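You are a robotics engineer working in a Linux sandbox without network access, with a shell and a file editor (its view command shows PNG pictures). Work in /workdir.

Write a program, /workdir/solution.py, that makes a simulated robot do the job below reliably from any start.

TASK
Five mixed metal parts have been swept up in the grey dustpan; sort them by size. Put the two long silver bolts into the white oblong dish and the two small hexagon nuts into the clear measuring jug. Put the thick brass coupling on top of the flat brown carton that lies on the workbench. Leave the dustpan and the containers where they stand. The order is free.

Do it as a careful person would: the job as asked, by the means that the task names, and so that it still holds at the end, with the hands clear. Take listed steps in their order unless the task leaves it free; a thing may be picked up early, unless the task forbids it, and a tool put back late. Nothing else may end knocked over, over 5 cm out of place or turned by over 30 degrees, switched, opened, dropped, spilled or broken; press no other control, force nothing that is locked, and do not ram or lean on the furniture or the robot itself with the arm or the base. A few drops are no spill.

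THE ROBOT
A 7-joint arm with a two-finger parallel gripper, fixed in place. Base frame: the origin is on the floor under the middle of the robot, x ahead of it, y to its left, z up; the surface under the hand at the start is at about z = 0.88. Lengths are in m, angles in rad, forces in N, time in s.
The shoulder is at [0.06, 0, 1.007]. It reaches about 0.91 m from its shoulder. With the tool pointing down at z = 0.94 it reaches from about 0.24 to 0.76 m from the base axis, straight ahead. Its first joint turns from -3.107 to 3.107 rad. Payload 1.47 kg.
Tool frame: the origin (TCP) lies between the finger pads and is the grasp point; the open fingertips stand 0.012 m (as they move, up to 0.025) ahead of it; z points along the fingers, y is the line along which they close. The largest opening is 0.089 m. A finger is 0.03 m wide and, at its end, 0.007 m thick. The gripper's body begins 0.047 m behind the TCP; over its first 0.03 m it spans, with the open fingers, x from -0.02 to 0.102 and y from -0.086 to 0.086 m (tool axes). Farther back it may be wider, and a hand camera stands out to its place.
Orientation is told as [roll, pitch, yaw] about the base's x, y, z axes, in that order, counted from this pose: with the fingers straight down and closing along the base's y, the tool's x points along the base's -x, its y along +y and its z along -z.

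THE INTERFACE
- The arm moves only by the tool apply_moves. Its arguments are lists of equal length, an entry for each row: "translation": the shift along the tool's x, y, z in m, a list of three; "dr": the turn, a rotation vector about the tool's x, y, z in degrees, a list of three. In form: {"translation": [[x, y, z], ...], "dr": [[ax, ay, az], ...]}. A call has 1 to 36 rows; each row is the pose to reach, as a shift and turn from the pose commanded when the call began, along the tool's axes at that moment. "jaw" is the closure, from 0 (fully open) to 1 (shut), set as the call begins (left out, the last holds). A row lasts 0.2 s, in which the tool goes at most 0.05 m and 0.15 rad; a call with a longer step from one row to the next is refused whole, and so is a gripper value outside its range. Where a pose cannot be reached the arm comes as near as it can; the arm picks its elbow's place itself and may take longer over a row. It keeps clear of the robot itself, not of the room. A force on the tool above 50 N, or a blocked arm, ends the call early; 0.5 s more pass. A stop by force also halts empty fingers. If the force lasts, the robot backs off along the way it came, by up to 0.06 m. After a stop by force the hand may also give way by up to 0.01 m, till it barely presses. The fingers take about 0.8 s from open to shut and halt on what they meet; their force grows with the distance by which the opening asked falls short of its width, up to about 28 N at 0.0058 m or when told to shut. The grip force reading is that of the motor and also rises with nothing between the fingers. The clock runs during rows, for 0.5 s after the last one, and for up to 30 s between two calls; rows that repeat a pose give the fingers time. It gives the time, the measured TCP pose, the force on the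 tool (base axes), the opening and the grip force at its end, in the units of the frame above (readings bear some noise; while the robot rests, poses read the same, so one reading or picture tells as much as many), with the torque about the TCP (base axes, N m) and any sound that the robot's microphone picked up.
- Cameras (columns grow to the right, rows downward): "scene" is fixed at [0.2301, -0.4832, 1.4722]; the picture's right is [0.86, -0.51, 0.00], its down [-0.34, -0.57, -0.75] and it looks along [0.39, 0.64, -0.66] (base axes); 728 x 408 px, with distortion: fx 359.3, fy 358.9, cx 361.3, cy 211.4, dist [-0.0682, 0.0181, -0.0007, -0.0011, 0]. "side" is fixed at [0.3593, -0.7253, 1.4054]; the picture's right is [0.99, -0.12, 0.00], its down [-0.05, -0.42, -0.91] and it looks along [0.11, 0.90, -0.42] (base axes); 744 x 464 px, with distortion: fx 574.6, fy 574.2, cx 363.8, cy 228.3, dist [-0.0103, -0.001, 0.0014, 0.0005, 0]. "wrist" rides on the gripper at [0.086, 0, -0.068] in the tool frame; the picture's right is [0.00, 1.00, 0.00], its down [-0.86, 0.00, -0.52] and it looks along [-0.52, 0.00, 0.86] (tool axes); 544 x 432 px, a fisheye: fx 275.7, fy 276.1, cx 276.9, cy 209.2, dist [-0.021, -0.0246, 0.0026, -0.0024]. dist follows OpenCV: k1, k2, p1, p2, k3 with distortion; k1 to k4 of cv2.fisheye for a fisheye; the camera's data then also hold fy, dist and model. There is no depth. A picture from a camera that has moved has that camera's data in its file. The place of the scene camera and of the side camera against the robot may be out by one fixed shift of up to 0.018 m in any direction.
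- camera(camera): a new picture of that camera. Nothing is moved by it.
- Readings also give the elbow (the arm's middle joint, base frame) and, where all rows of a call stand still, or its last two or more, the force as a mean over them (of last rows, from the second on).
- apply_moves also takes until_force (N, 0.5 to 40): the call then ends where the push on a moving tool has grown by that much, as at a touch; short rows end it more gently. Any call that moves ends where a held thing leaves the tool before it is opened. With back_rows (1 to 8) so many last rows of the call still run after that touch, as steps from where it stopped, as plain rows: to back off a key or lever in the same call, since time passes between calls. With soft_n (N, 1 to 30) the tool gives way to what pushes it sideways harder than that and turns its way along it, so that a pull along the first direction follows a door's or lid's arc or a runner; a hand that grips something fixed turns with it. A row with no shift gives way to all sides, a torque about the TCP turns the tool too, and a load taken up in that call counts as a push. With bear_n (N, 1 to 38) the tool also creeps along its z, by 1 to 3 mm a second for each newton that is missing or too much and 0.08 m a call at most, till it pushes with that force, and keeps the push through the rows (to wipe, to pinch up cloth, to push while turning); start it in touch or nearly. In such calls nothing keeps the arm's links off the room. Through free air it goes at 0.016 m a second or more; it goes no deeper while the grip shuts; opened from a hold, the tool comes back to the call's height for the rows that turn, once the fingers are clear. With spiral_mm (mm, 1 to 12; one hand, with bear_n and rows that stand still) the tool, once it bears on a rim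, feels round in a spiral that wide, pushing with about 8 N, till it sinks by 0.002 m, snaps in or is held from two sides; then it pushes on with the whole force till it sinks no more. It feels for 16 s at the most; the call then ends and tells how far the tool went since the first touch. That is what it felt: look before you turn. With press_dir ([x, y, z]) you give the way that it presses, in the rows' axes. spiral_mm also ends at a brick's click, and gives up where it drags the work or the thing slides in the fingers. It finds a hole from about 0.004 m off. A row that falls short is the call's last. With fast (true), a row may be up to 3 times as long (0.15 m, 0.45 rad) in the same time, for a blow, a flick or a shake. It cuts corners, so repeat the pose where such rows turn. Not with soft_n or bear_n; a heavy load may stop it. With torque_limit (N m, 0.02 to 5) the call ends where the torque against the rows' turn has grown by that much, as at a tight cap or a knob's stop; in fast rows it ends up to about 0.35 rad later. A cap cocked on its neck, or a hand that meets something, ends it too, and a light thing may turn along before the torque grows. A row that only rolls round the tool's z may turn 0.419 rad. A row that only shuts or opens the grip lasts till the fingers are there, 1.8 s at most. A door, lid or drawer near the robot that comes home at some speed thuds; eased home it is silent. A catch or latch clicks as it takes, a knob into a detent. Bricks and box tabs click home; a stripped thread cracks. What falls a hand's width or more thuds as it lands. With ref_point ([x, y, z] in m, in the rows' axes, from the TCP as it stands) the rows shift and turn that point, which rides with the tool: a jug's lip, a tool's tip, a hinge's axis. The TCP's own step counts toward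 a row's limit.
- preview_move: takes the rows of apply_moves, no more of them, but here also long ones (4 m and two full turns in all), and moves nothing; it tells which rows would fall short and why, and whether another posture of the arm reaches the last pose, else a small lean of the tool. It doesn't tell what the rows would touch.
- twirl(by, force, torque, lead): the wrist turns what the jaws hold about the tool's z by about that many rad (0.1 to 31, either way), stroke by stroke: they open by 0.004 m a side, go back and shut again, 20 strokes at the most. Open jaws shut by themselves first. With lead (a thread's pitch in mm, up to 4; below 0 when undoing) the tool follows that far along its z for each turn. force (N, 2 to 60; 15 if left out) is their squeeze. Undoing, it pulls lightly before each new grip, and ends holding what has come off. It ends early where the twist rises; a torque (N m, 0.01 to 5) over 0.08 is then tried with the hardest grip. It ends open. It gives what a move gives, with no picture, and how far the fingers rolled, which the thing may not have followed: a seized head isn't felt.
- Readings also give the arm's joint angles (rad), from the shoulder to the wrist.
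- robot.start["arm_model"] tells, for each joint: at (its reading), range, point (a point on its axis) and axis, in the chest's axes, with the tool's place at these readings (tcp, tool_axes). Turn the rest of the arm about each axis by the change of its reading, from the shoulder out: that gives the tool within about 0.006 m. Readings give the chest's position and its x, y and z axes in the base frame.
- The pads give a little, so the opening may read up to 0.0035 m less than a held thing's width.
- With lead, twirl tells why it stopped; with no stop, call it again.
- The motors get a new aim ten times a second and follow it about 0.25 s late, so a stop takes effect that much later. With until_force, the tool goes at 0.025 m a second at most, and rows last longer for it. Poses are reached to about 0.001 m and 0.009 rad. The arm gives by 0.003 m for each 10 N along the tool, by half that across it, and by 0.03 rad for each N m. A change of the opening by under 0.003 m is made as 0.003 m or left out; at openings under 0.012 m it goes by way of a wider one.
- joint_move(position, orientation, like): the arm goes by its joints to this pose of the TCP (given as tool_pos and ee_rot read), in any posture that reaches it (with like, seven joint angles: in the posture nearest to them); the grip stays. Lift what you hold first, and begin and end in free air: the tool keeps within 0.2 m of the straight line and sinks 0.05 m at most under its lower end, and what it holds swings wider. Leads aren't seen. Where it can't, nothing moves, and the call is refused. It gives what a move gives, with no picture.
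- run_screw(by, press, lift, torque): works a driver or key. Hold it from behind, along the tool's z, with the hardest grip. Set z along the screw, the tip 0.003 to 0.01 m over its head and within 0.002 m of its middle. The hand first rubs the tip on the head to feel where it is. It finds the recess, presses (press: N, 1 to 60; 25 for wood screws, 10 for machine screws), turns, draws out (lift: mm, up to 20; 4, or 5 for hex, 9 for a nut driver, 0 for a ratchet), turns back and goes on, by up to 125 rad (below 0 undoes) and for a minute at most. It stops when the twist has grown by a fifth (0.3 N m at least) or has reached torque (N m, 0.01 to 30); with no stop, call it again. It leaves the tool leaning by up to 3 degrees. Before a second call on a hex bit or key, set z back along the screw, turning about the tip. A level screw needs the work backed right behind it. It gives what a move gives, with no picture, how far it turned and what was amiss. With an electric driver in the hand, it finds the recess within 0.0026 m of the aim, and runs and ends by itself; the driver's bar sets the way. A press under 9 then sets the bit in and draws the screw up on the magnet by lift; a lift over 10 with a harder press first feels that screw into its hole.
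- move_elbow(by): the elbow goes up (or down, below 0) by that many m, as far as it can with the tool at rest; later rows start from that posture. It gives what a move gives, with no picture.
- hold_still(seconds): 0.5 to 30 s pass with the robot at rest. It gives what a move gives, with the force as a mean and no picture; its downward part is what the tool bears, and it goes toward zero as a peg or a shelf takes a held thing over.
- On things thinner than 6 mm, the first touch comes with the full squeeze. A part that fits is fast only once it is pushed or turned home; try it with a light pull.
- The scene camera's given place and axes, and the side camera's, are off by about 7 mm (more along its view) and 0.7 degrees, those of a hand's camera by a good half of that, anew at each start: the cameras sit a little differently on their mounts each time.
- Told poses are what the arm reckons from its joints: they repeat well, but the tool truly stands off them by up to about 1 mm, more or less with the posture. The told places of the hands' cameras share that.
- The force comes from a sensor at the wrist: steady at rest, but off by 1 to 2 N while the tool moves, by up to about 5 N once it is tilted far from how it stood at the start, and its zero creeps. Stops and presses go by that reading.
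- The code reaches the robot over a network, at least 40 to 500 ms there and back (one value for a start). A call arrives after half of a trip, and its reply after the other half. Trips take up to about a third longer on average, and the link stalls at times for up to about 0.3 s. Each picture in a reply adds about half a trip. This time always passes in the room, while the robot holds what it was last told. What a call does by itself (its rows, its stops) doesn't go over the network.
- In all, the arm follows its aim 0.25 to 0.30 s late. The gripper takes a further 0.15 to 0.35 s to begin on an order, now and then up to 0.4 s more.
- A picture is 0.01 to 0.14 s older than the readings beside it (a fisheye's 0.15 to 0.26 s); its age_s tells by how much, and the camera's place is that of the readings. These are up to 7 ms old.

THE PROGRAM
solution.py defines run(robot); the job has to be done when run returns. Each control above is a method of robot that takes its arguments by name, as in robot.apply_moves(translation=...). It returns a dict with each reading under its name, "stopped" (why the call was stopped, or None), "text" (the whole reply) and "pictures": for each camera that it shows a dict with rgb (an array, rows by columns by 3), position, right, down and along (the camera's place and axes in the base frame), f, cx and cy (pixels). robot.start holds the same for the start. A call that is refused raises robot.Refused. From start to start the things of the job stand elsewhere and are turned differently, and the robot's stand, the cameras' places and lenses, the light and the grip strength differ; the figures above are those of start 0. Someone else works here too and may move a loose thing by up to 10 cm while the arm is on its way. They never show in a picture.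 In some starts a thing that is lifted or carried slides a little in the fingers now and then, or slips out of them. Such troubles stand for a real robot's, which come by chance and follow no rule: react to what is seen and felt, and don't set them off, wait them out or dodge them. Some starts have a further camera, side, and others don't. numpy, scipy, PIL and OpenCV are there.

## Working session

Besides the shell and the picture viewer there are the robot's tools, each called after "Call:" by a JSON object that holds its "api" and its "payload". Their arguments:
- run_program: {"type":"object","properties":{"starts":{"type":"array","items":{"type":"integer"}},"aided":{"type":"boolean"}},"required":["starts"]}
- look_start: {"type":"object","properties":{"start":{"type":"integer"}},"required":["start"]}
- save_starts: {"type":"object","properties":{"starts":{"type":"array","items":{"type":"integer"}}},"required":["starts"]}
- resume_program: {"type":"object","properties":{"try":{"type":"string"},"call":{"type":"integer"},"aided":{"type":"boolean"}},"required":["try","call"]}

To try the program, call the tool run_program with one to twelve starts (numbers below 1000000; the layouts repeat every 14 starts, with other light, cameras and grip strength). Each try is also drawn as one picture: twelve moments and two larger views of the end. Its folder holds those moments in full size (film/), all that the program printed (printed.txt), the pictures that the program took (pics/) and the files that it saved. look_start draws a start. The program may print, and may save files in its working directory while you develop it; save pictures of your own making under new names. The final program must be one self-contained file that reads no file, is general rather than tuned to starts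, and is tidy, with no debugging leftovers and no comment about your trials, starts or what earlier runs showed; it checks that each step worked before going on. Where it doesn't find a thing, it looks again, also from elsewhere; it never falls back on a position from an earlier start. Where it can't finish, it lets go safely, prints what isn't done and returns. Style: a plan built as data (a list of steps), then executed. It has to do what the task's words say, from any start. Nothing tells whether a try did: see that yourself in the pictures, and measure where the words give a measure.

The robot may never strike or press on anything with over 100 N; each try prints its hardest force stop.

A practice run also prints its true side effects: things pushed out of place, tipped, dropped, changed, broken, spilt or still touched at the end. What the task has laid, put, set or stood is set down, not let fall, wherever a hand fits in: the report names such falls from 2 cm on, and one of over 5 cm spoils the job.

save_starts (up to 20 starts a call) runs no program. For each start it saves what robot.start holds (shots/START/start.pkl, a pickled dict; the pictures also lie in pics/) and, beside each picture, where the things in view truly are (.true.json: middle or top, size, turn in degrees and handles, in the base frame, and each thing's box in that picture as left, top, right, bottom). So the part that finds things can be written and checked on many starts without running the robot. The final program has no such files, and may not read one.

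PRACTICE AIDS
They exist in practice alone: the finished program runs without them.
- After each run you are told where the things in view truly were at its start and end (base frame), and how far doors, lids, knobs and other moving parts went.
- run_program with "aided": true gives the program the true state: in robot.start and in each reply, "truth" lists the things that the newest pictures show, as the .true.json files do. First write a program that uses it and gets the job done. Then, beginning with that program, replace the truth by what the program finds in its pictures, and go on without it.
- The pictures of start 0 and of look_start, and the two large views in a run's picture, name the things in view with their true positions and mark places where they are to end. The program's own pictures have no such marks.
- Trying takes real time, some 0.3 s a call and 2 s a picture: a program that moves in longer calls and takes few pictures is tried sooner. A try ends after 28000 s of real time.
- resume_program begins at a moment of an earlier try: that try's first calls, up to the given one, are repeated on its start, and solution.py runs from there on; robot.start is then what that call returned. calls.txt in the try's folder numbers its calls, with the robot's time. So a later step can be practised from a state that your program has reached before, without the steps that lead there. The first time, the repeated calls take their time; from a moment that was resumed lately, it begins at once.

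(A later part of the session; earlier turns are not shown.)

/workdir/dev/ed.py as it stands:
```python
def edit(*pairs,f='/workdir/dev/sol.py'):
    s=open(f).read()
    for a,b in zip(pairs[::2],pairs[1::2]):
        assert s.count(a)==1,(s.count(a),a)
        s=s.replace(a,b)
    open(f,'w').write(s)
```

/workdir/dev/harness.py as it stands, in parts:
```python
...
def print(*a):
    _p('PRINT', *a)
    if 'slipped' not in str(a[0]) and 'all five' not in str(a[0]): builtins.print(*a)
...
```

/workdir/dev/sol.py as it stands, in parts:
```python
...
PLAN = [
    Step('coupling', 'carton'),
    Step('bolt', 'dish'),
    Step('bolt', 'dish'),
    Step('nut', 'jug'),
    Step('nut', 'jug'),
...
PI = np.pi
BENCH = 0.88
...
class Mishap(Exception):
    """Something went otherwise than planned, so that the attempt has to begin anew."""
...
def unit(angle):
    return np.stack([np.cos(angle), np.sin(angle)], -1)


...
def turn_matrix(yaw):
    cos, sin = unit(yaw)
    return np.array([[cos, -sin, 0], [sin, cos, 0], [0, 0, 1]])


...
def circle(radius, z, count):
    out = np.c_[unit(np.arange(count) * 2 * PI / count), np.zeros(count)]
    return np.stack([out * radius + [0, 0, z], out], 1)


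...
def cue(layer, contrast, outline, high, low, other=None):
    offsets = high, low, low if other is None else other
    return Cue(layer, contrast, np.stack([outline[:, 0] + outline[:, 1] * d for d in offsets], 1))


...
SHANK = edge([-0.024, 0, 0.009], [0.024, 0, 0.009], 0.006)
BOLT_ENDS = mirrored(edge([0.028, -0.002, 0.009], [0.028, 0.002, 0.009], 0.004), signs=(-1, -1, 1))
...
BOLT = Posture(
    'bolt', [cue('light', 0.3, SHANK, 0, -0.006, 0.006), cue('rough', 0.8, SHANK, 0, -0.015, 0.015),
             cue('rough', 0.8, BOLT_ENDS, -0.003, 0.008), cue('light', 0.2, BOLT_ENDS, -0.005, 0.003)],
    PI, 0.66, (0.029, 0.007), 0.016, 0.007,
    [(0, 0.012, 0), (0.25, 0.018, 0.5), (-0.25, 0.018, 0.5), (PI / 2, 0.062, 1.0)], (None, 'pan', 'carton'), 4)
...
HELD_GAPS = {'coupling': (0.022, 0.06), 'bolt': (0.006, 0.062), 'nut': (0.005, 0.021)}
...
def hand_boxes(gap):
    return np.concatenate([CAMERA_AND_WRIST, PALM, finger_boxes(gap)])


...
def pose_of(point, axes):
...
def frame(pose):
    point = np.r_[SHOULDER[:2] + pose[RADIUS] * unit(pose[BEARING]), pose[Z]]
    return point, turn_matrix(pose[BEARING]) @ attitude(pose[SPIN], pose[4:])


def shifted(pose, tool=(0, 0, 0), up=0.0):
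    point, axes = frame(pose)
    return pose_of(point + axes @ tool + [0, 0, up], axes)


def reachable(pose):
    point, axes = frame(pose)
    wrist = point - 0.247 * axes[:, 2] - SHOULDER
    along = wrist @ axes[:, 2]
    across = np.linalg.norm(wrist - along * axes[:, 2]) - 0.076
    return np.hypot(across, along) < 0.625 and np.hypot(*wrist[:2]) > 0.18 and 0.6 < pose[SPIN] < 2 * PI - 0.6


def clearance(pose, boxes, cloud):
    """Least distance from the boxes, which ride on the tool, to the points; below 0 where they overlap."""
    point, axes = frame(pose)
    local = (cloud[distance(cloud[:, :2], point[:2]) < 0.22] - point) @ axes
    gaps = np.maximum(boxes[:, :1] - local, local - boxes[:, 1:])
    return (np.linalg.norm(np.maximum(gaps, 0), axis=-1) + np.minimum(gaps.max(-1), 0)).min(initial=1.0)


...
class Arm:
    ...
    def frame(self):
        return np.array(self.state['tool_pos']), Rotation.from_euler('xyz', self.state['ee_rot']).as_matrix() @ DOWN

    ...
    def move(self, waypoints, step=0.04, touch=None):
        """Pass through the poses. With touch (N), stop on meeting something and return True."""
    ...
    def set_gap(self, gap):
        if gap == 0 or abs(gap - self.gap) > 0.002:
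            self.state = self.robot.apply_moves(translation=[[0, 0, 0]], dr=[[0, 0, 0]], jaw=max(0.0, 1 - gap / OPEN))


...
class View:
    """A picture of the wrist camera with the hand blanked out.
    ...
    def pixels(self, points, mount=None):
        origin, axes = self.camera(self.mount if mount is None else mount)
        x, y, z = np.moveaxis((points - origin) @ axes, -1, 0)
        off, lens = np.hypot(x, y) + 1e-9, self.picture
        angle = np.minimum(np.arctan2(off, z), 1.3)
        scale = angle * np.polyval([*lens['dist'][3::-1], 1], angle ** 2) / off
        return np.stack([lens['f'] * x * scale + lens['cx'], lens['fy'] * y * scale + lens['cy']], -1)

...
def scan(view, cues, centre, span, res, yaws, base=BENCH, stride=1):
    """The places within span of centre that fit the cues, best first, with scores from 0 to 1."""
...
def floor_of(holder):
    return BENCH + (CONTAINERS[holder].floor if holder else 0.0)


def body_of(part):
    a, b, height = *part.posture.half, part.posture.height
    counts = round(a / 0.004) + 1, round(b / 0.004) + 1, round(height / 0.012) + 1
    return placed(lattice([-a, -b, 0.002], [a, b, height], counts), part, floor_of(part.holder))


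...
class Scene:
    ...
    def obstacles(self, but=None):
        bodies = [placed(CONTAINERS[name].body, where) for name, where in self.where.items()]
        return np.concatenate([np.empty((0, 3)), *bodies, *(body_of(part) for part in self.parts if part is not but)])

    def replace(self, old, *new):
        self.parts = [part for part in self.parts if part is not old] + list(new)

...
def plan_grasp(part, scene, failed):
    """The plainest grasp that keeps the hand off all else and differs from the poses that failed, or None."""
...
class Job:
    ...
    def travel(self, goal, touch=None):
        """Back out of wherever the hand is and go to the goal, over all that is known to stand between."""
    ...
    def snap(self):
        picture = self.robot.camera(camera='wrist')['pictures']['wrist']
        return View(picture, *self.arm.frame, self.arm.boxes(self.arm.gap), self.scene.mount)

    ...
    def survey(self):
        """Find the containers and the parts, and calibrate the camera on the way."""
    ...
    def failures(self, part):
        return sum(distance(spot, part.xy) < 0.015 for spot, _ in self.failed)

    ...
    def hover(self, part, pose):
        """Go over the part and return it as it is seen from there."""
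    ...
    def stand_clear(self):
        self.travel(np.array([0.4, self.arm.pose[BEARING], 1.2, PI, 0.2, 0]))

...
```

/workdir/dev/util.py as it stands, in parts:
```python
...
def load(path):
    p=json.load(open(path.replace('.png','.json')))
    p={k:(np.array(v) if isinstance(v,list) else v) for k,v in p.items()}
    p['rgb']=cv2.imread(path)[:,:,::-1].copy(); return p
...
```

Call:
{"api": "resume_program", "payload": {"try": "028_start108", "call": 66}}

```text
start 108: the program ran to its end; ended at 188 s after 12 calls; force stops 0; side effects: bolt is still touched; picture: runs/029_start108/film.png
truly, at the start (base frame, m): bolt middle [0.48, -0.034, 0.892], turned -90.0 degrees; soaking dish middle [0.722, -0.177, 0.922], turned 87.0 degrees; bolt middle [0.36, -0.034, 0.892], turned -90.0 degrees; nut middle [0.44, -0.084, 0.888], turned -90.0 degrees; measuring jug middle [0.509, -0.3, 0.952], turned -174.0 degrees; nut middle [0.41, -0.014, 0.888], turned -90.0 degrees; brass coupling middle [0.39, -0.084, 0.898], turned -90.0 degrees; water panel carton middle [0.551, 0.376, 0.905], turned 0.0 degrees; hose clip middle [0.32, -0.284, 0.886], turned -90.0 degrees
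truly, at the end (base frame, m): bolt middle [0.487, -0.077, 0.912], turned -78.0 degrees; soaking dish middle [0.722, -0.177, 0.922], turned 87.0 degrees; bolt middle [0.735, -0.169, 0.893], turned -4.0 degrees; nut middle [0.44, -0.084, 0.888], turned -90.0 degrees; measuring jug middle [0.509, -0.3, 0.952], turned -174.0 degrees; nut middle [0.41, -0.014, 0.888], turned -90.0 degrees; brass coupling middle [0.551, 0.367, 0.944], turned 89.0 degrees; water panel carton middle [0.551, 0.376, 0.905], turned 0.0 degrees; dustpan middle [0.42, 0.004, 0.912], turned -90.0 degrees; hose clip middle [0.32, -0.284, 0.886], turned -90.0 degrees; tuck tongue middle [0.385, 0.376, 0.927], turned to -0.0 degrees (shut 0.0, open 95.0); carton flap middle [0.377, 0.376, 0.904], turned to -0.0 degrees (shut 0.0, open 170.0); water valve lever middle [0.556, -0.475, 0.945], turned to 0.0 degrees (shut 0.0, open 90.0)
truly, parts that move: humidity dial turns from 0 (shut) to 270 (open) degrees: 0 at the start, 0 to 0 on the way, 0 at the end; power switch turns from 0 (shut) to 70 (open) degrees: 0 at the start, 0 to 0 on the way, 0 at the end; blower switch turns from 0 (shut) to 70 (open) degrees: 0 at the start, 0 to 0 on the way, 0 at the end; tuck tongue turns from 0 (shut) to 95 (open) degrees: -0 at the start, -0 to -0 on the way, -0 at the end; carton flap turns from 0 (shut) to 170 (open) degrees: -0 at the start, -0 to -0 on the way, -0 at the end; water valve lever turns from 0 (shut) to 90 (open) degrees: 0 at the start, 0 to 0 on the way, 0 at the end
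W 174.9 [0.4806, -0.0389, 0.9099] [-0.5, 0.6, -0.3] [-0.09, -0.07, 0.0] 0.0325 [ 0.03 -1.    0.  ]
W 176.1 [0.4806, -0.0389, 0.9099] [-0.6, 0.5, -0.3] [-0.08, -0.09, 0.0] 0.0325 [ 0.03 -1.    0.  ]
W 177.3 [0.4806, -0.0388, 0.9099] [-0.6, 0.5, -0.3] [-0.09, -0.08, 0.0] 0.0325 [ 0.03 -1.    0.  ]
W 178.5 [0.4806, -0.0389, 0.9099] [-0.7, 0.6, -0.3] [-0.09, -0.09, -0.01] 0.0325 [ 0.03 -1.    0.  ]
W 181.1 [0.4806, -0.0389, 0.9099] [-0.6, 0.9, -0.2] [-0.13, -0.08, -0.01] 0.0205 [ 0.03 -1.    0.  ]
W 184.0 [0.4811, -0.0395, 0.9296] [-0.2, 0.9, -0.6] [-0.12, -0.02, -0.01] 0.0205 [ 0.03 -1.    0.  ]
W 185.2 [0.4812, -0.0395, 0.9296] [-0.3, 0.9, -0.5] [-0.13, -0.04, -0.01] 0.0205 [ 0.03 -1.    0.  ]
W 186.4 [0.4812, -0.0395, 0.9296] [-0.5, 0.8, -0.5] [-0.12, -0.07, -0.01] 0.0205 [ 0.03 -1.    0.  ]
W 187.6 [0.4812, -0.0395, 0.9296] [-0.2, 1.0, -0.5] [-0.14, -0.02, -0.01] 0.0205 [ 0.03 -1.    0.  ]
time: 187.6
tool_pos: [0.4812, -0.0395, 0.9296]
ee_rot: [0.0, 0.0, 1.602]
contact_force: [-0.2, 1.0, -0.5]
mean force: [-0.4, 0.84, -0.4]
torque: [-0.14, -0.02, -0.01]
finger_gap: 0.0205
grip_force: 28.5
joint angles: [-0.201, -0.112, 0.105, 2.276, 0.014, 0.977, 1.435]
elbow: [0.08, 0.002, 1.304]
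chest position: [-0.0001, 0.0, 1.0071]
chest axes: [[1.0, 0.0, 0.0], [0.0, 1.0, 0.0], [0.0, 0.0, 1.0]]
```

```bash
cd /workdir/dev && cat ed.py && python - <<'E'
from ed import edit
edit("""# views: how many views have to agree on it.
Posture = namedtuple('Posture', 'kind cues period sure half height level grips holders rank tilt views', defaults=[0.0, 2])
""","""# views: how many views have to agree on it; stub: cues of the end that stands out of the shut fingers.
Posture = namedtuple('Posture', 'kind cues period sure half height level grips holders rank tilt views stub', defaults=[0.0, 2, ()])
""")
edit("""    [(0, 0.012, 0), (0.25, 0.018, 0.5), (-0.25, 0.018, 0.5), (PI / 2, 0.062, 1.0)], (None, 'pan', 'carton'), 4)
""","""    [(0, 0.012, 0), (0.25, 0.018, 0.5), (-0.25, 0.018, 0.5), (PI / 2, 0.062, 1.0)], (None, 'pan', 'carton'), 4,
    stub=[cue('rough', 0.8, SHANK[-1:], 0, -0.018, 0.018), cue('rough', 0.8, BOLT_ENDS[:2], -0.003, 0.01)])
""")
edit("""    def pick(self, part, grasp):
""","""    def sits_well(self, part):
        \"\"\"Whether a long part ends where it should on the camera's side of the fingers; a second go is taken as it comes.\"\"\"
        point, axes = self.arm.frame
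        if not part.posture.stub or ((body_of(part) - point) @ axes[:, 0]).max() < 0.025 or self.failures(part) > 1:
            return True
        yaw = np.arctan2(axes[1, 0], axes[0, 0])
        finds = scan(self.snap(), part.posture.stub, part.xy, 0.012, 0.001, [yaw], floor_of(part.holder))
        return bool(finds) and finds[0].score > 0.7

    def pick(self, part, grasp):
""")
edit("""min(HELD_GAPS[kind][1], grasp.width + 0.01):
""","""min(HELD_GAPS[kind][1], grasp.width + 0.01) and self.sits_well(part):
""")
edit("""        raise Mishap(f'the fingers did not close on the {kind} alone')
""","""        raise Mishap(f'the fingers did not close squarely on the {kind} alone')
""")
E
cat > stubtest.py <<'E'


def run(robot):
    import pickle
    job = Job(robot)
    job.survey()
    arm = job.arm
    out = []
    rng = np.random.default_rng(int(abs(robot.start['tool_pos'][0]) * 1e4))
    for k, part in enumerate([p for p in job.scene.parts if p.posture is BOLT]):
        grasp = plan_grasp(part, job.scene, [])
        arm.set_gap(grasp.gap)
        part = job.hover(part, grasp.pose)
        grasp = plan_grasp(part, job.scene, [])
        for flip in (0, 1):
            p, a = frame(grasp.pose)
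            base = pose_of(p, a @ turn_matrix(PI * flip))
            if not reachable(base):
                continue
            job.travel(shifted(base, (0, 0, -0.1)))
            for off in (0, 0.005, -0.005, 0.02, -0.02, 0.03, -0.035):
                pose = shifted(base, (off, 0, 0))
                if clearance(pose, hand_boxes(grasp.gap), job.scene.obstacles(but=part)) < 0.002:
                    continue
                arm.move([shifted(pose, up=0.025)], 0.01, touch=5)
                if arm.move([shifted(pose, up=0.002)], 0.004, touch=3):
                    continue
                arm.set_gap(0)
                view = job.snap()
                point, axes = arm.frame
                xy = part.xy + off * axes[:2, 0] * (abs(off) > 0.01)
                yaw = np.arctan2(axes[1, 0], axes[0, 0])
                finds = scan(view, part.posture.stub, xy, 0.012, 0.001, [yaw], floor_of(part.holder))
                print(k, flip, off, arm.gap, [(round(float(f.score), 2), np.round((f.xy - xy) @ axes[:2, :2], 3).tolist()) for f in finds[:1]])
                out.append((off, view.picture, point, axes, arm.gap, job.scene.mount.copy(), xy))
                arm.set_gap(grasp.gap)
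                arm.move([shifted(pose, up=0.025)], 0.01)
    pickle.dump(out, open('stub.pkl', 'wb'))
    job.stand_clear()
E
cat sol.py stubtest.py > ../solution.py
```

```text
def edit(*pairs,f='/workdir/dev/sol.py'):
    s=open(f).read()
    for a,b in zip(pairs[::2],pairs[1::2]):
        assert s.count(a)==1,(s.count(a),a)
        s=s.replace(a,b)
    open(f,'w').write(s)
```

Call:
{"api": "run_program", "payload": {"starts": [1,2,3,5], "aided": true}}

```text
start 1: the program ran to its end; ended at 349 s after 166 calls; force stops 0; side effects: none; picture: runs/030_start1/film.png
truly, at the start (base frame, m): bolt middle [0.48, 0.031, 0.892], turned -90.0 degrees; soaking dish middle [0.753, -0.074, 0.922], turned -70.0 degrees; bolt middle [0.36, 0.031, 0.892], turned -90.0 degrees; nut middle [0.44, -0.019, 0.888], turned -90.0 degrees; measuring jug middle [0.486, -0.256, 0.952], turned -7.0 degrees; nut middle [0.41, 0.051, 0.888], turned -90.0 degrees; brass coupling middle [0.39, -0.019, 0.898], turned -90.0 degrees; water panel carton middle [0.551, 0.441, 0.905], turned 0.0 degrees; tuck tongue middle [0.385, 0.441, 0.927], turned to -0.0 degrees (shut 0.0, open 95.0); carton flap middle [0.377, 0.441, 0.904], turned to -0.0 degrees (shut 0.0, open 170.0); dustpan middle [0.42, 0.069, 0.912], turned -90.0 degrees
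truly, at the end (base frame, m): bolt middle [0.479, 0.028, 0.892], turned -89.0 degrees; soaking dish middle [0.753, -0.074, 0.922], turned -70.0 degrees; bolt middle [0.36, 0.029, 0.892], turned -89.0 degrees; nut middle [0.44, -0.019, 0.888], turned -90.0 degrees; measuring jug middle [0.486, -0.256, 0.952], turned -7.0 degrees; nut middle [0.41, 0.051, 0.888], turned -90.0 degrees; brass coupling middle [0.39, -0.019, 0.898], turned -90.0 degrees; water panel carton middle [0.551, 0.441, 0.905], turned 0.0 degrees; dustpan middle [0.42, 0.069, 0.912], turned -90.0 degrees; hose clip middle [0.32, -0.219, 0.886], turned -90.0 degrees
truly, parts that move: tuck tongue turns from 0 (shut) to 95 (open) degrees: -0 at the start, -0 to -0 on the way, -0 at the end; carton flap turns from 0 (shut) to 170 (open) degrees: -0 at the start, -0 to -0 on the way, -0 at the end; humidity dial turns from 0 (shut) to 270 (open) degrees: 0 at the start, 0 to 0 on the way, 0 at the end; power switch turns from 0 (shut) to 70 (open) degrees: 0 at the start, 0 to 0 on the way, 0 at the end; blower switch turns from 0 (shut) to 70 (open) degrees: 0 at the start, 0 to 0 on the way, 0 at the end; water valve lever turns from 0 (shut) to 90 (open) degrees: 0 at the start, 0 to 0 on the way, 0 at the end
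0 0 0 0.01 [(0.67, [0.009, -0.004])]
0 0 0.005 0.01 [(0.63, [0.01, 0.003])]
0 0 -0.005 0.0096 [(0.95, [-0.003, -0.001])]
0 0 0.02 0.0196 [(0.81, [0.004, 0.002])]
0 0 0.03 0.0196 [(0.5, [-0.002, 0.003])]
0 1 0 0.01 [(0.82, [0.002, 0.002])]
0 1 0.005 0.01 [(0.46, [0.007, 0.003])]
0 1 -0.005 0.0096 [(0.9, [0.002, 0.003])]
0 1 -0.02 0.0196 [(0.85, [0.009, 0.002])]
0 1 -0.035 0.0196 [(0.73, [0.006, 0.003])]
1 0 0 0.01 [(0.7, [0.009, 0.001])]
1 0 0.005 0.01 [(0.71, [0.009, 0.002])]
1 0 -0.005 0.01 [(0.73, [-0.004, -0.0])]
1 0 0.02 0.0196 [(0.67, [0.004, 0.003])]
1 0 -0.02 0.0096 [(0.97, [0.002, 0.0])]
1 0 0.03 0.0196 [(0.5, [-0.002, 0.002])]
1 0 -0.035 0.0096 [(0.65, [0.009, 0.003])]
1 1 0 0.01 [(0.97, [0.001, 0.002])]
1 1 0.005 0.01 [(0.79, [0.007, 0.004])]
1 1 -0.005 0.01 [(0.98, [0.002, 0.002])]
1 1 0.02 0.0096 [(0.39, [-0.009, 0.001])]
1 1 -0.02 0.0196 [(0.93, [0.011, 0.001])]
1 1 0.03 0.0096 [(0.39, [-0.009, 0.003])]
1 1 -0.035 0.0196 [(0.68, [0.004, 0.003])]

start 2: the program ran to its end; ended at 254 s after 154 calls; force stops 0; side effects: none; picture: runs/030_start2/film.png
truly, at the start (base frame, m): bolt middle [0.48, 0.154, 0.892], turned -90.0 degrees; soaking dish middle [0.622, -0.075, 0.922], turned 0.0 degrees; bolt middle [0.36, 0.154, 0.892], turned -90.0 degrees; nut middle [0.44, 0.104, 0.888], turned -90.0 degrees; measuring jug middle [0.329, -0.308, 0.952], turned -166.0 degrees; nut middle [0.41, 0.174, 0.888], turned -90.0 degrees; brass coupling middle [0.39, 0.104, 0.898], turned -90.0 degrees; water panel carton middle [0.551, 0.564, 0.905], turned 0.0 degrees; hose clip middle [0.32, -0.096, 0.886], turned -90.0 degrees
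truly, at the end (base frame, m): bolt middle [0.478, 0.153, 0.892], turned -94.0 degrees; soaking dish middle [0.622, -0.075, 0.922], turned 0.0 degrees; bolt middle [0.359, 0.156, 0.892], turned -95.0 degrees; nut middle [0.44, 0.104, 0.888], turned -90.0 degrees; measuring jug middle [0.329, -0.308, 0.952], turned -166.0 degrees; nut middle [0.41, 0.174, 0.888], turned -90.0 degrees; brass coupling middle [0.39, 0.104, 0.898], turned -90.0 degrees; water panel carton middle [0.551, 0.564, 0.905], turned 0.0 degrees; dustpan middle [0.42, 0.192, 0.912], turned -90.0 degrees; tuck tongue middle [0.385, 0.564, 0.927], turned to -0.0 degrees (shut 0.0, open 95.0); hose clip middle [0.32, -0.096, 0.886], turned -90.0 degrees
truly, parts that move: humidity dial turns from 0 (shut) to 270 (open) degrees: 0 at the start, 0 to 0 on the way, 0 at the end; power switch turns from 0 (shut) to 70 (open) degrees: 0 at the start, 0 to 0 on the way, 0 at the end; blower switch turns from 0 (shut) to 70 (open) degrees: 0 at the start, 0 to 0 on the way, 0 at the end; water valve lever turns from 0 (shut) to 90 (open) degrees: 0 at the start, 0 to 0 on the way, 0 at the end; tuck tongue turns from 0 (shut) to 95 (open) degrees: -0 at the start, -0 to -0 on the way, -0 at the end; carton flap turns from 0 (shut) to 170 (open) degrees: -0 at the start, -0 to -0 on the way, -0 at the end
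0 0 0 0.0099 [(0.7, [-0.002, -0.001])]
0 0 0.005 0.0099 [(0.58, [0.01, -0.004])]
0 0 -0.005 0.0096 [(0.86, [-0.002, -0.003])]
0 0 0.02 0.0195 [(0.9, [0.001, 0.001])]
0 0 -0.02 0.0096 [(0.97, [0.009, 0.001])]
0 0 0.03 0.0195 [(0.89, [0.002, 0.01])]
0 0 -0.035 0.0096 [(0.68, [-0.005, -0.001])]
0 1 0 0.0099 [(0.96, [0.004, 0.001])]
0 1 0.005 0.0099 [(0.87, [0.006, 0.001])]
0 1 -0.005 0.0099 [(0.97, [0.005, 0.001])]
0 1 0.02 0.0096 [(0.49, [-0.003, 0.001])]
0 1 -0.02 0.0195 [(0.63, [0.005, 0.003])]
0 1 0.03 0.0096 [(0.48, [-0.007, 0.0])]
0 1 -0.035 0.0195 [(0.64, [0.006, 0.002])]
1 0 0 0.0099 [(0.61, [0.009, 0.005])]
1 0 0.005 0.0096 [(0.54, [0.012, 0.003])]
1 0 0.02 0.0195 [(0.7, [0.004, -0.001])]
1 0 0.03 0.0195 [(0.5, [-0.001, 0.001])]
1 1 0 0.0096 [(0.92, [0.004, 0.001])]
1 1 -0.005 0.0099 [(0.94, [0.002, -0.0])]
1 1 -0.02 0.0195 [(0.82, [0.012, 0.001])]
1 1 -0.035 0.0195 [(0.61, [0.012, -0.002])]

start 3: the program ran to its end; ended at 307 s after 163 calls; force stops 0; side effects: none; picture: runs/030_start3/film.png
truly, at the start (base frame, m): bolt middle [0.247, 0.487, 0.892], turned -45.0 degrees; soaking dish middle [0.504, 0.517, 0.922], turned -23.0 degrees; bolt middle [0.162, 0.402, 0.892], turned -45.0 degrees; nut middle [0.254, 0.424, 0.888], turned -45.0 degrees; measuring jug middle [0.433, 0.102, 0.952], turned -116.0 degrees; nut middle [0.183, 0.452, 0.888], turned -45.0 degrees; brass coupling middle [0.218, 0.388, 0.898], turned -45.0 degrees; water panel carton middle [0.007, 0.827, 0.905], turned 45.0 degrees; dustpan middle [0.178, 0.472, 0.912], turned -45.0 degrees; tuck tongue middle [-0.11, 0.71, 0.927], turned to -0.0 degrees (shut 0.0, open 95.0); carton flap middle [-0.116, 0.704, 0.904], turned to -0.0 degrees (shut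 0.0, open 170.0)
truly, at the end (base frame, m): bolt middle [0.295, 0.453, 0.893], turned -27.0 degrees; soaking dish middle [0.504, 0.517, 0.922], turned -23.0 degrees; bolt middle [0.163, 0.403, 0.892], turned -44.0 degrees; nut middle [0.254, 0.424, 0.888], turned -45.0 degrees; measuring jug middle [0.433, 0.102, 0.952], turned -116.0 degrees; nut middle [0.183, 0.452, 0.888], turned -45.0 degrees; brass coupling middle [0.218, 0.388, 0.898], turned -45.0 degrees; water panel carton middle [0.007, 0.827, 0.905], turned 45.0 degrees; dustpan middle [0.178, 0.472, 0.912], turned -45.0 degrees; hose clip middle [0.31, 0.197, 0.886], turned -45.0 degrees
truly, parts that move: tuck tongue turns from 0 (shut) to 95 (open) degrees: -0 at the start, -0 to -0 on the way, -0 at the end; carton flap turns from 0 (shut) to 170 (open) degrees: -0 at the start, -0 to -0 on the way, -0 at the end; power switch turns from 0 (shut) to 70 (open) degrees: 0 at the start, 0 to 0 on the way, 0 at the end; blower switch turns from 0 (shut) to 70 (open) degrees: 0 at the start, 0 to 0 on the way, 0 at the end; water valve lever turns from 0 (shut) to 90 (open) degrees: 0 at the start, 0 to 0 on the way, 0 at the end; humidity dial turns from 0 (shut) to 270 (open) degrees: 0 at the start, 0 to 0 on the way, 0 at the end
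0 0 0 0.0 [(0.56, [0.001, 0.001])]
0 0 0.005 0.0 [(0.35, [0.007, 0.002])]
0 0 -0.005 0.0 [(0.6, [-0.005, 0.003])]
0 0 0.02 0.0 [(0.47, [0.015, 0.002])]
0 0 0.03 0.0 [(0.93, [0.002, 0.002])]
0 0 -0.035 0.0205 [(0.43, [-0.008, -0.001])]
0 1 0 0.0 [(0.92, [0.01, -0.001])]
0 1 0.005 0.0 [(0.85, [0.01, 0.002])]
0 1 -0.005 0.0 [(0.91, [0.011, -0.002])]
0 1 0.02 0.0205 [(0.83, [0.003, 0.0])]
0 1 -0.02 0.0 [(0.45, [0.014, 0.002])]
0 1 0.03 0.0205 [(0.8, [0.004, -0.002])]
0 1 -0.035 0.0 [(0.4, [0.005, 0.009])]
1 0 0 0.0096 [(0.64, [0.008, 0.005])]
1 0 0.005 0.0096 [(0.67, [0.008, -0.003])]
1 0 -0.005 0.0096 [(0.94, [-0.003, 0.003])]
1 0 0.02 0.0195 [(0.78, [0.001, 0.001])]
1 0 0.03 0.0195 [(0.78, [0.001, -0.001])]
1 1 0 0.0096 [(0.88, [0.004, 0.003])]
1 1 0.005 0.0099 [(0.56, [0.008, 0.005])]
1 1 -0.005 0.0096 [(0.78, [0.003, 0.003])]
1 1 -0.02 0.0195 [(0.79, [0.016, -0.001])]
1 1 -0.035 0.0195 [(0.52, [0.001, 0.003])]

start 5: the program ran to its end; ended at 317 s after 166 calls; force stops 0; side effects: none; picture: runs/030_start5/film.png
truly, at the start (base frame, m): bolt middle [0.58, 0.12, 0.892], turned -90.0 degrees; soaking dish middle [0.755, 0.143, 0.922], turned 96.0 degrees; bolt middle [0.46, 0.12, 0.892], turned -90.0 degrees; nut middle [0.54, 0.07, 0.888], turned -90.0 degrees; measuring jug middle [0.489, -0.312, 0.952], turned -11.0 degrees; nut middle [0.51, 0.14, 0.888], turned -90.0 degrees; brass coupling middle [0.49, 0.07, 0.898], turned -90.0 degrees; water panel carton middle [0.651, 0.53, 0.905], turned 0.0 degrees
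truly, at the end (base frame, m): bolt middle [0.581, 0.118, 0.892], turned -90.0 degrees; soaking dish middle [0.755, 0.143, 0.922], turned 96.0 degrees; bolt middle [0.461, 0.119, 0.892], turned -89.0 degrees; nut middle [0.586, 0.047, 0.888], turned -95.0 degrees; measuring jug middle [0.489, -0.312, 0.952], turned -11.0 degrees; nut middle [0.51, 0.14, 0.888], turned -90.0 degrees; brass coupling middle [0.49, 0.07, 0.898], turned -90.0 degrees; water panel carton middle [0.651, 0.53, 0.905], turned 0.0 degrees; dustpan middle [0.52, 0.158, 0.912], turned -90.0 degrees; hose clip middle [0.42, -0.13, 0.886], turned -90.0 degrees
truly, parts that move: humidity dial turns from 0 (shut) to 270 (open) degrees: 0 at the start, 0 to 0 on the way, 0 at the end; power switch turns from 0 (shut) to 70 (open) degrees: 0 at the start, 0 to 0 on the way, 0 at the end; blower switch turns from 0 (shut) to 70 (open) degrees: 0 at the start, 0 to 0 on the way, 0 at the end; water valve lever turns from 0 (shut) to 90 (open) degrees: 0 at the start, 0 to 0 on the way, 0 at the end; tuck tongue turns from 0 (shut) to 95 (open) degrees: -0 at the start, -0 to -0 on the way, -0 at the end; carton flap turns from 0 (shut) to 170 (open) degrees: -0 at the start, -0 to -0 on the way, -0 at the end
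0 0 0 0.0099 [(0.73, [0.008, 0.003])]
0 0 0.005 0.0096 [(0.78, [0.009, 0.006])]
0 0 -0.005 0.0099 [(0.95, [-0.003, 0.002])]
0 0 0.02 0.0197 [(0.68, [0.009, 0.001])]
0 0 0.03 0.0197 [(0.96, [0.003, 0.005])]
0 1 0 0.0099 [(0.89, [0.002, 0.004])]
0 1 0.005 0.0099 [(0.65, [0.007, 0.007])]
0 1 -0.005 0.0096 [(0.91, [0.002, 0.004])]
0 1 -0.02 0.0197 [(0.94, [0.011, 0.001])]
0 1 -0.035 0.0197 [(0.73, [0.012, 0.003])]
1 0 0 0.0099 [(0.77, [-0.004, 0.001])]
1 0 0.005 0.0096 [(0.78, [0.008, 0.0])]
1 0 -0.005 0.0096 [(0.88, [-0.003, -0.001])]
1 0 0.02 0.0197 [(0.77, [0.004, 0.006])]
1 0 -0.02 0.0099 [(0.98, [0.007, 0.001])]
1 0 0.03 0.0197 [(0.94, [0.002, 0.002])]
1 0 -0.035 0.0096 [(0.6, [0.005, 0.001])]
1 1 0 0.0099 [(0.99, [0.003, 0.002])]
1 1 0.005 0.0099 [(0.84, [0.008, 0.001])]
1 1 -0.005 0.0096 [(0.98, [0.001, 0.001])]
1 1 0.02 0.0096 [(0.46, [-0.004, 0.001])]
1 1 -0.02 0.0197 [(0.96, [0.012, 0.0])]
1 1 0.03 0.0096 [(0.81, [0.01, -0.004])]
1 1 -0.035 0.0197 [(0.7, [0.003, 0.003])]
```

```bash
cd /workdir/dev && cat > t20.py <<'E'
import pickle, cv2, numpy as np
from sol import *
out=pickle.load(open('../runs/030_start1/stub.pkl','rb'))
ims=[]
for off,pic,point,axes,gap,mount,xy in out:
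    v=View(pic,point,axes,hand_boxes(gap),mount)
    im=pic['rgb'][...,::-1].copy()
    m=np.isnan(v.layers['light'])
    im[m]=im[m]*0.6+np.array([60,0,0])
    for x in (0.02,0.03,0.04,0.05,0.06):
        p=point+axes@[x,0.015,0]; p[2]=BENCH+0.0125
        cv2.circle(im,tuple(np.int32(v.pixels(p))),2,(0,0,255),-1)
    im=im[90:330,200:360].copy()
    cv2.putText(im,f'{off} {gap}',(2,14),0,0.5,(0,255,255),1)
    ims.append(im)
cv2.imwrite('/tmp/a.png',np.vstack([np.hstack(ims[i:i+8]) for i in (0,8,16)]))
E
python t20.py
```

```text
(no output)
```

View /tmp/a.png

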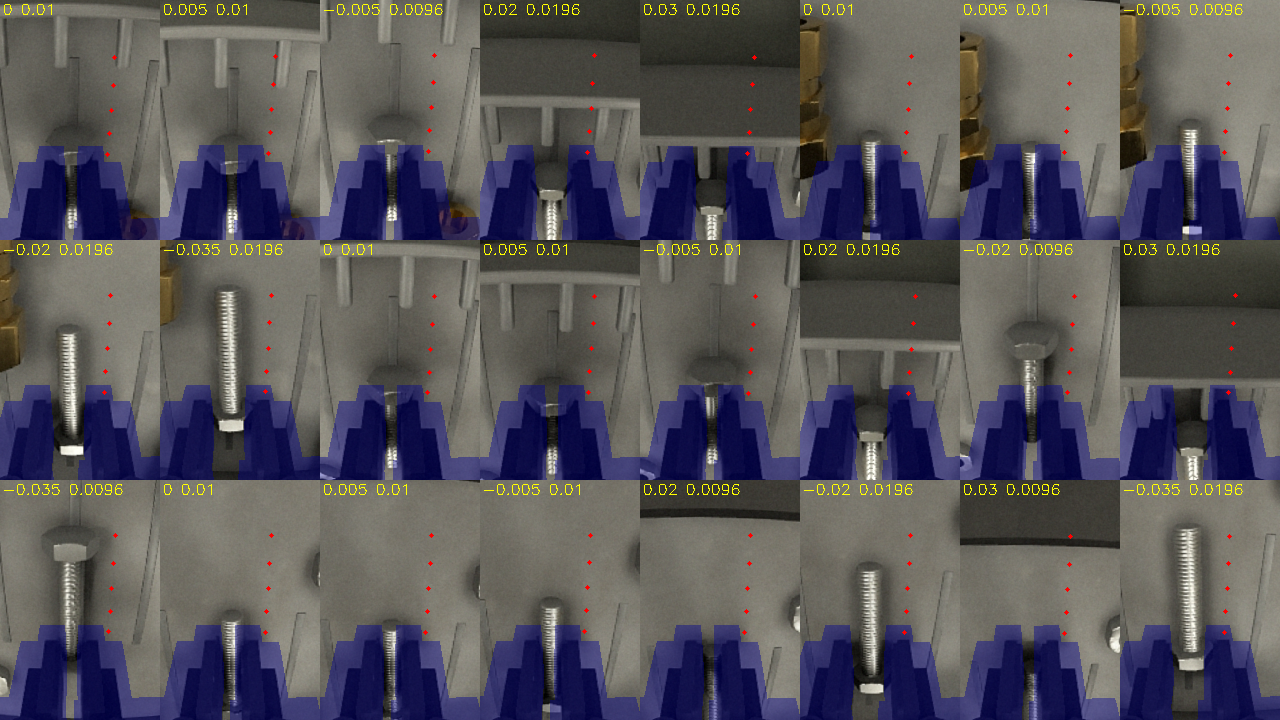

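```bash
cd /workdir/dev && cp sol_v2.py sol.py && python - <<'E'
from ed import edit
edit("""        if HELD_GAPS[kind][0] < arm.gap < min(HELD_GAPS[kind][1], grasp.width + 0.01):
""","""        excess = 0.005 if self.failures(part) == 1 else 0.01      # a bolt caught by its head is taken only at a second go
        if HELD_GAPS[kind][0] < arm.gap < min(HELD_GAPS[kind][1], grasp.width + excess):
""")
edit("""        raise Mishap(f'the fingers did not close on the {kind} alone')
""","""        raise Mishap(f'the fingers got no proper hold of the {kind}')
""")
E
cat > offtest.py <<'E'


PLAN[:] = PLAN[1:3]
_hover = Job.hover
_n = [0]
def hover(self, part, pose):
    part = _hover(self, part, pose)
    if part.posture is BOLT and self.done[PLAN[0]] == _n[0]:
        _n[0] += 1
        pan = self.scene.where['pan']
        off = [0.036, 0.027][_n[0] - 1]
        new = part._replace(xy=part.xy + off * unit(pan.yaw))
        self.scene.replace(part, new)
        return new
    return part
Job.hover = hover
_lower = Job.lower
def lower(self, pose, hang):
    r = _lower(self, pose, hang)
    print('lower', r, round(self.arm.pose[Z] - pose[Z], 3), self.arm.gap)
    return r
Job.lower = lower
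E
cat sol.py offtest.py > ../solution.py; grep -h "gap" ../runs/02[0-3]*/log.txt | head -5
```

```text
(no output)
```

Call:
{"api": "run_program", "payload": {"starts": [1,2,4,10], "aided": true}}

```text
start 1: the program ran to its end; ended at 275 s after 85 calls; force stops 0; side effects: none; picture: runs/031_start1/film.png
truly, at the start (base frame, m): bolt middle [0.48, 0.031, 0.892], turned -90.0 degrees; soaking dish middle [0.753, -0.074, 0.922], turned -70.0 degrees; bolt middle [0.36, 0.031, 0.892], turned -90.0 degrees; nut middle [0.44, -0.019, 0.888], turned -90.0 degrees; measuring jug middle [0.486, -0.256, 0.952], turned -7.0 degrees; nut middle [0.41, 0.051, 0.888], turned -90.0 degrees; brass coupling middle [0.39, -0.019, 0.898], turned -90.0 degrees; water panel carton middle [0.551, 0.441, 0.905], turned 0.0 degrees; tuck tongue middle [0.385, 0.441, 0.927], turned to -0.0 degrees (shut 0.0, open 95.0); carton flap middle [0.377, 0.441, 0.904], turned to -0.0 degrees (shut 0.0, open 170.0); dustpan middle [0.42, 0.069, 0.912], turned -90.0 degrees
truly, at the end (base frame, m): bolt middle [0.746, -0.026, 0.893], turned -159.0 degrees; soaking dish middle [0.753, -0.074, 0.922], turned -70.0 degrees; bolt middle [0.762, -0.071, 0.893], turned -161.0 degrees; nut middle [0.44, -0.019, 0.888], turned -90.0 degrees; measuring jug middle [0.486, -0.256, 0.952], turned -7.0 degrees; nut middle [0.41, 0.051, 0.888], turned -90.0 degrees; brass coupling middle [0.39, -0.019, 0.898], turned -90.0 degrees; water panel carton middle [0.551, 0.441, 0.905], turned 0.0 degrees; dustpan middle [0.42, 0.069, 0.912], turned -90.0 degrees; hose clip middle [0.32, -0.219, 0.886], turned -90.0 degrees
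truly, parts that move: tuck tongue turns from 0 (shut) to 95 (open) degrees: -0 at the start, -0 to -0 on the way, -0 at the end; carton flap turns from 0 (shut) to 170 (open) degrees: -0 at the start, -0 to -0 on the way, -0 at the end; humidity dial turns from 0 (shut) to 270 (open) degrees: 0 at the start, 0 to 0 on the way, 0 at the end; power switch turns from 0 (shut) to 70 (open) degrees: 0 at the start, 0 to 0 on the way, 0 at the end; blower switch turns from 0 (shut) to 70 (open) degrees: 0 at the start, 0 to 0 on the way, 0 at the end; water valve lever turns from 0 (shut) to 90 (open) degrees: 0 at the start, 0 to 0 on the way, 0 at the end
bolt: the fingers met something beside the bolt
lower True 0.003 0.0096
bolt: the fingers met something beside the bolt
lower True 0.002 0.0096
all five parts are sorted

start 2: the program ran to its end; ended at 263 s after 105 calls; force stops 0; side effects: none; picture: runs/031_start2/film.png
truly, at the start (base frame, m): bolt middle [0.48, 0.154, 0.892], turned -90.0 degrees; soaking dish middle [0.622, -0.075, 0.922], turned 0.0 degrees; bolt middle [0.36, 0.154, 0.892], turned -90.0 degrees; nut middle [0.44, 0.104, 0.888], turned -90.0 degrees; measuring jug middle [0.329, -0.308, 0.952], turned -166.0 degrees; nut middle [0.41, 0.174, 0.888], turned -90.0 degrees; brass coupling middle [0.39, 0.104, 0.898], turned -90.0 degrees; water panel carton middle [0.551, 0.564, 0.905], turned 0.0 degrees; hose clip middle [0.32, -0.096, 0.886], turned -90.0 degrees
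truly, at the end (base frame, m): bolt middle [0.557, -0.061, 0.892], turned -86.0 degrees; soaking dish middle [0.622, -0.075, 0.922], turned 0.0 degrees; bolt middle [0.625, -0.06, 0.893], turned -91.0 degrees; nut middle [0.44, 0.104, 0.888], turned -90.0 degrees; measuring jug middle [0.329, -0.308, 0.952], turned -166.0 degrees; nut middle [0.41, 0.174, 0.888], turned -90.0 degrees; brass coupling middle [0.39, 0.104, 0.898], turned -90.0 degrees; water panel carton middle [0.551, 0.564, 0.905], turned 0.0 degrees; dustpan middle [0.42, 0.192, 0.912], turned -90.0 degrees; hose clip middle [0.32, -0.096, 0.886], turned -90.0 degrees
truly, parts that move: humidity dial turns from 0 (shut) to 270 (open) degrees: 0 at the start, 0 to 0 on the way, 0 at the end; power switch turns from 0 (shut) to 70 (open) degrees: 0 at the start, 0 to 0 on the way, 0 at the end; blower switch turns from 0 (shut) to 70 (open) degrees: 0 at the start, 0 to 0 on the way, 0 at the end; water valve lever turns from 0 (shut) to 90 (open) degrees: 0 at the start, 0 to 0 on the way, 0 at the end; tuck tongue turns from 0 (shut) to 95 (open) degrees: -0 at the start, -0 to -0 on the way, -0 at the end; carton flap turns from 0 (shut) to 170 (open) degrees: -0 at the start, -0 to -0 on the way, -0 at the end
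bolt: the fingers met something beside the bolt
bolt: the part slipped from the fingers
lower True 0.003 0.0096
bolt: the part slipped from the fingers
lower True 0.003 0.0096
all five parts are sorted

start 4: the program ran to its end; ended at 250 s after 87 calls; force stops 0; side effects: none; picture: runs/031_start4/film.png
truly, at the start (base frame, m): bolt middle [0.48, -0.013, 0.892], turned -90.0 degrees; soaking dish middle [0.76, -0.115, 0.922], turned 40.0 degrees; bolt middle [0.36, -0.013, 0.892], turned -90.0 degrees; nut middle [0.44, -0.063, 0.888], turned -90.0 degrees; measuring jug middle [0.365, -0.39, 0.952], turned 92.0 degrees; nut middle [0.41, 0.007, 0.888], turned -90.0 degrees; brass coupling middle [0.39, -0.063, 0.898], turned -90.0 degrees; water panel carton middle [0.551, 0.397, 0.905], turned 0.0 degrees; tuck tongue middle [0.385, 0.397, 0.927], turned to -0.0 degrees (shut 0.0, open 95.0); carton flap middle [0.377, 0.397, 0.904], turned to -0.0 degrees (shut 0.0, open 170.0); dustpan middle [0.42, 0.025, 0.912], turned -90.0 degrees
truly, at the end (base frame, m): bolt middle [0.717, -0.168, 0.893], turned -52.0 degrees; soaking dish middle [0.76, -0.115, 0.922], turned 40.0 degrees; bolt middle [0.759, -0.116, 0.893], turned 129.0 degrees; nut middle [0.44, -0.063, 0.888], turned -90.0 degrees; measuring jug middle [0.365, -0.39, 0.952], turned 92.0 degrees; nut middle [0.41, 0.007, 0.888], turned -90.0 degrees; brass coupling middle [0.39, -0.063, 0.898], turned -90.0 degrees; water panel carton middle [0.551, 0.397, 0.905], turned 0.0 degrees; dustpan middle [0.42, 0.025, 0.912], turned -90.0 degrees; hose clip middle [0.32, -0.263, 0.886], turned -90.0 degrees; power switch middle [0.664, -0.395, 1.126], turned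 to 0.0 degrees (shut 0.0, open 70.0); humidity dial middle [0.665, -0.435, 1.228], turned to 0.0 degrees (shut 0.0, open 270.0)
truly, parts that move: tuck tongue turns from 0 (shut) to 95 (open) degrees: -0 at the start, -0 to -0 on the way, -0 at the end; carton flap turns from 0 (shut) to 170 (open) degrees: -0 at the start, -0 to -0 on the way, -0 at the end; humidity dial turns from 0 (shut) to 270 (open) degrees: 0 at the start, 0 to 0 on the way, 0 at the end; power switch turns from 0 (shut) to 70 (open) degrees: 0 at the start, 0 to 0 on the way, 0 at the end; blower switch turns from 0 (shut) to 70 (open) degrees: 0 at the start, 0 to 0 on the way, 0 at the end; water valve lever turns from 0 (shut) to 90 (open) degrees: 0 at the start, 0 to 0 on the way, 0 at the end
bolt: the fingers met something beside the bolt
lower True 0.004 0.0095
bolt: the fingers met something beside the bolt
lower True 0.002 0.0095
all five parts are sorted

start 10: the program ran to its end; ended at 234 s after 86 calls; force stops 0; side effects: none; picture: runs/031_start10/film.png
truly, at the start (base frame, m): bolt middle [0.48, -0.034, 0.892], turned -90.0 degrees; soaking dish middle [0.722, -0.177, 0.922], turned 87.0 degrees; bolt middle [0.36, -0.034, 0.892], turned -90.0 degrees; nut middle [0.44, -0.084, 0.888], turned -90.0 degrees; measuring jug middle [0.509, -0.3, 0.952], turned -174.0 degrees; nut middle [0.41, -0.014, 0.888], turned -90.0 degrees; brass coupling middle [0.39, -0.084, 0.898], turned -90.0 degrees; water panel carton middle [0.551, 0.376, 0.905], turned 0.0 degrees
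truly, at the end (base frame, m): bolt middle [0.735, -0.113, 0.893], turned -6.0 degrees; soaking dish middle [0.722, -0.177, 0.922], turned 87.0 degrees; bolt middle [0.718, -0.182, 0.893], turned -6.0 degrees; nut middle [0.44, -0.084, 0.888], turned -90.0 degrees; measuring jug middle [0.509, -0.3, 0.952], turned -174.0 degrees; nut middle [0.41, -0.014, 0.888], turned -90.0 degrees; brass coupling middle [0.39, -0.084, 0.898], turned -90.0 degrees; water panel carton middle [0.551, 0.376, 0.905], turned 0.0 degrees; dustpan middle [0.42, 0.004, 0.912], turned -90.0 degrees; hose clip middle [0.32, -0.284, 0.886], turned -90.0 degrees; power switch middle [0.664, -0.445, 1.126], turned to 0.0 degrees (shut 0.0, open 70.0)
truly, parts that move: carton flap turns from 0 (shut) to 170 (open) degrees: -0 at the start, -0 to -0 on the way, -0 at the end; humidity dial turns from 0 (shut) to 270 (open) degrees: 0 at the start, 0 to 0 on the way, 0 at the end; power switch turns from 0 (shut) to 70 (open) degrees: 0 at the start, 0 to 0 on the way, 0 at the end; blower switch turns from 0 (shut) to 70 (open) degrees: 0 at the start, 0 to 0 on the way, 0 at the end; water valve lever turns from 0 (shut) to 90 (open) degrees: 0 at the start, 0 to 0 on the way, 0 at the end
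bolt: the fingers met something beside the bolt
lower True 0.003 0.0096
bolt: the fingers met something beside the bolt
lower True 0.003 0.0096
all five parts are sorted
```

```bash
cd /workdir/dev && cat > offtest.py <<'E'


PLAN[:] = PLAN[1:3]
_pick = Job.pick
_n = [0]
def pick(self, part, grasp):
    _pick(self, part, grasp)
    arm = self.arm
    if self.done[PLAN[0]] == _n[0]:
        _n[0] += 1
        off = [0.036, 0.028][_n[0] - 1]
        high, load = arm.pose, arm.load
        point, axes = arm.frame
        back = pose_of(point - [*off * unit(self.scene.where['pan'].yaw), 0], axes)
        arm.move([back, shifted(back, up=-0.019)], 0.005)
        arm.load = None
        arm.set_gap(0.03)
        arm.move([shifted(high, up=-0.02)], 0.005)
        arm.set_gap(0)
        arm.load = load
        arm.move([high], 0.005)
        print('regripped', off, arm.gap)
Job.pick = pick
_lower = Job.lower
def lower(self, pose, hang):
    r = _lower(self, pose, hang)
    print('lower', r, round(self.arm.pose[Z] - pose[Z], 3), self.arm.gap)
    return r
Job.lower = lower
E
cat sol.py offtest.py > ../solution.py
```

```text
(no output)
```

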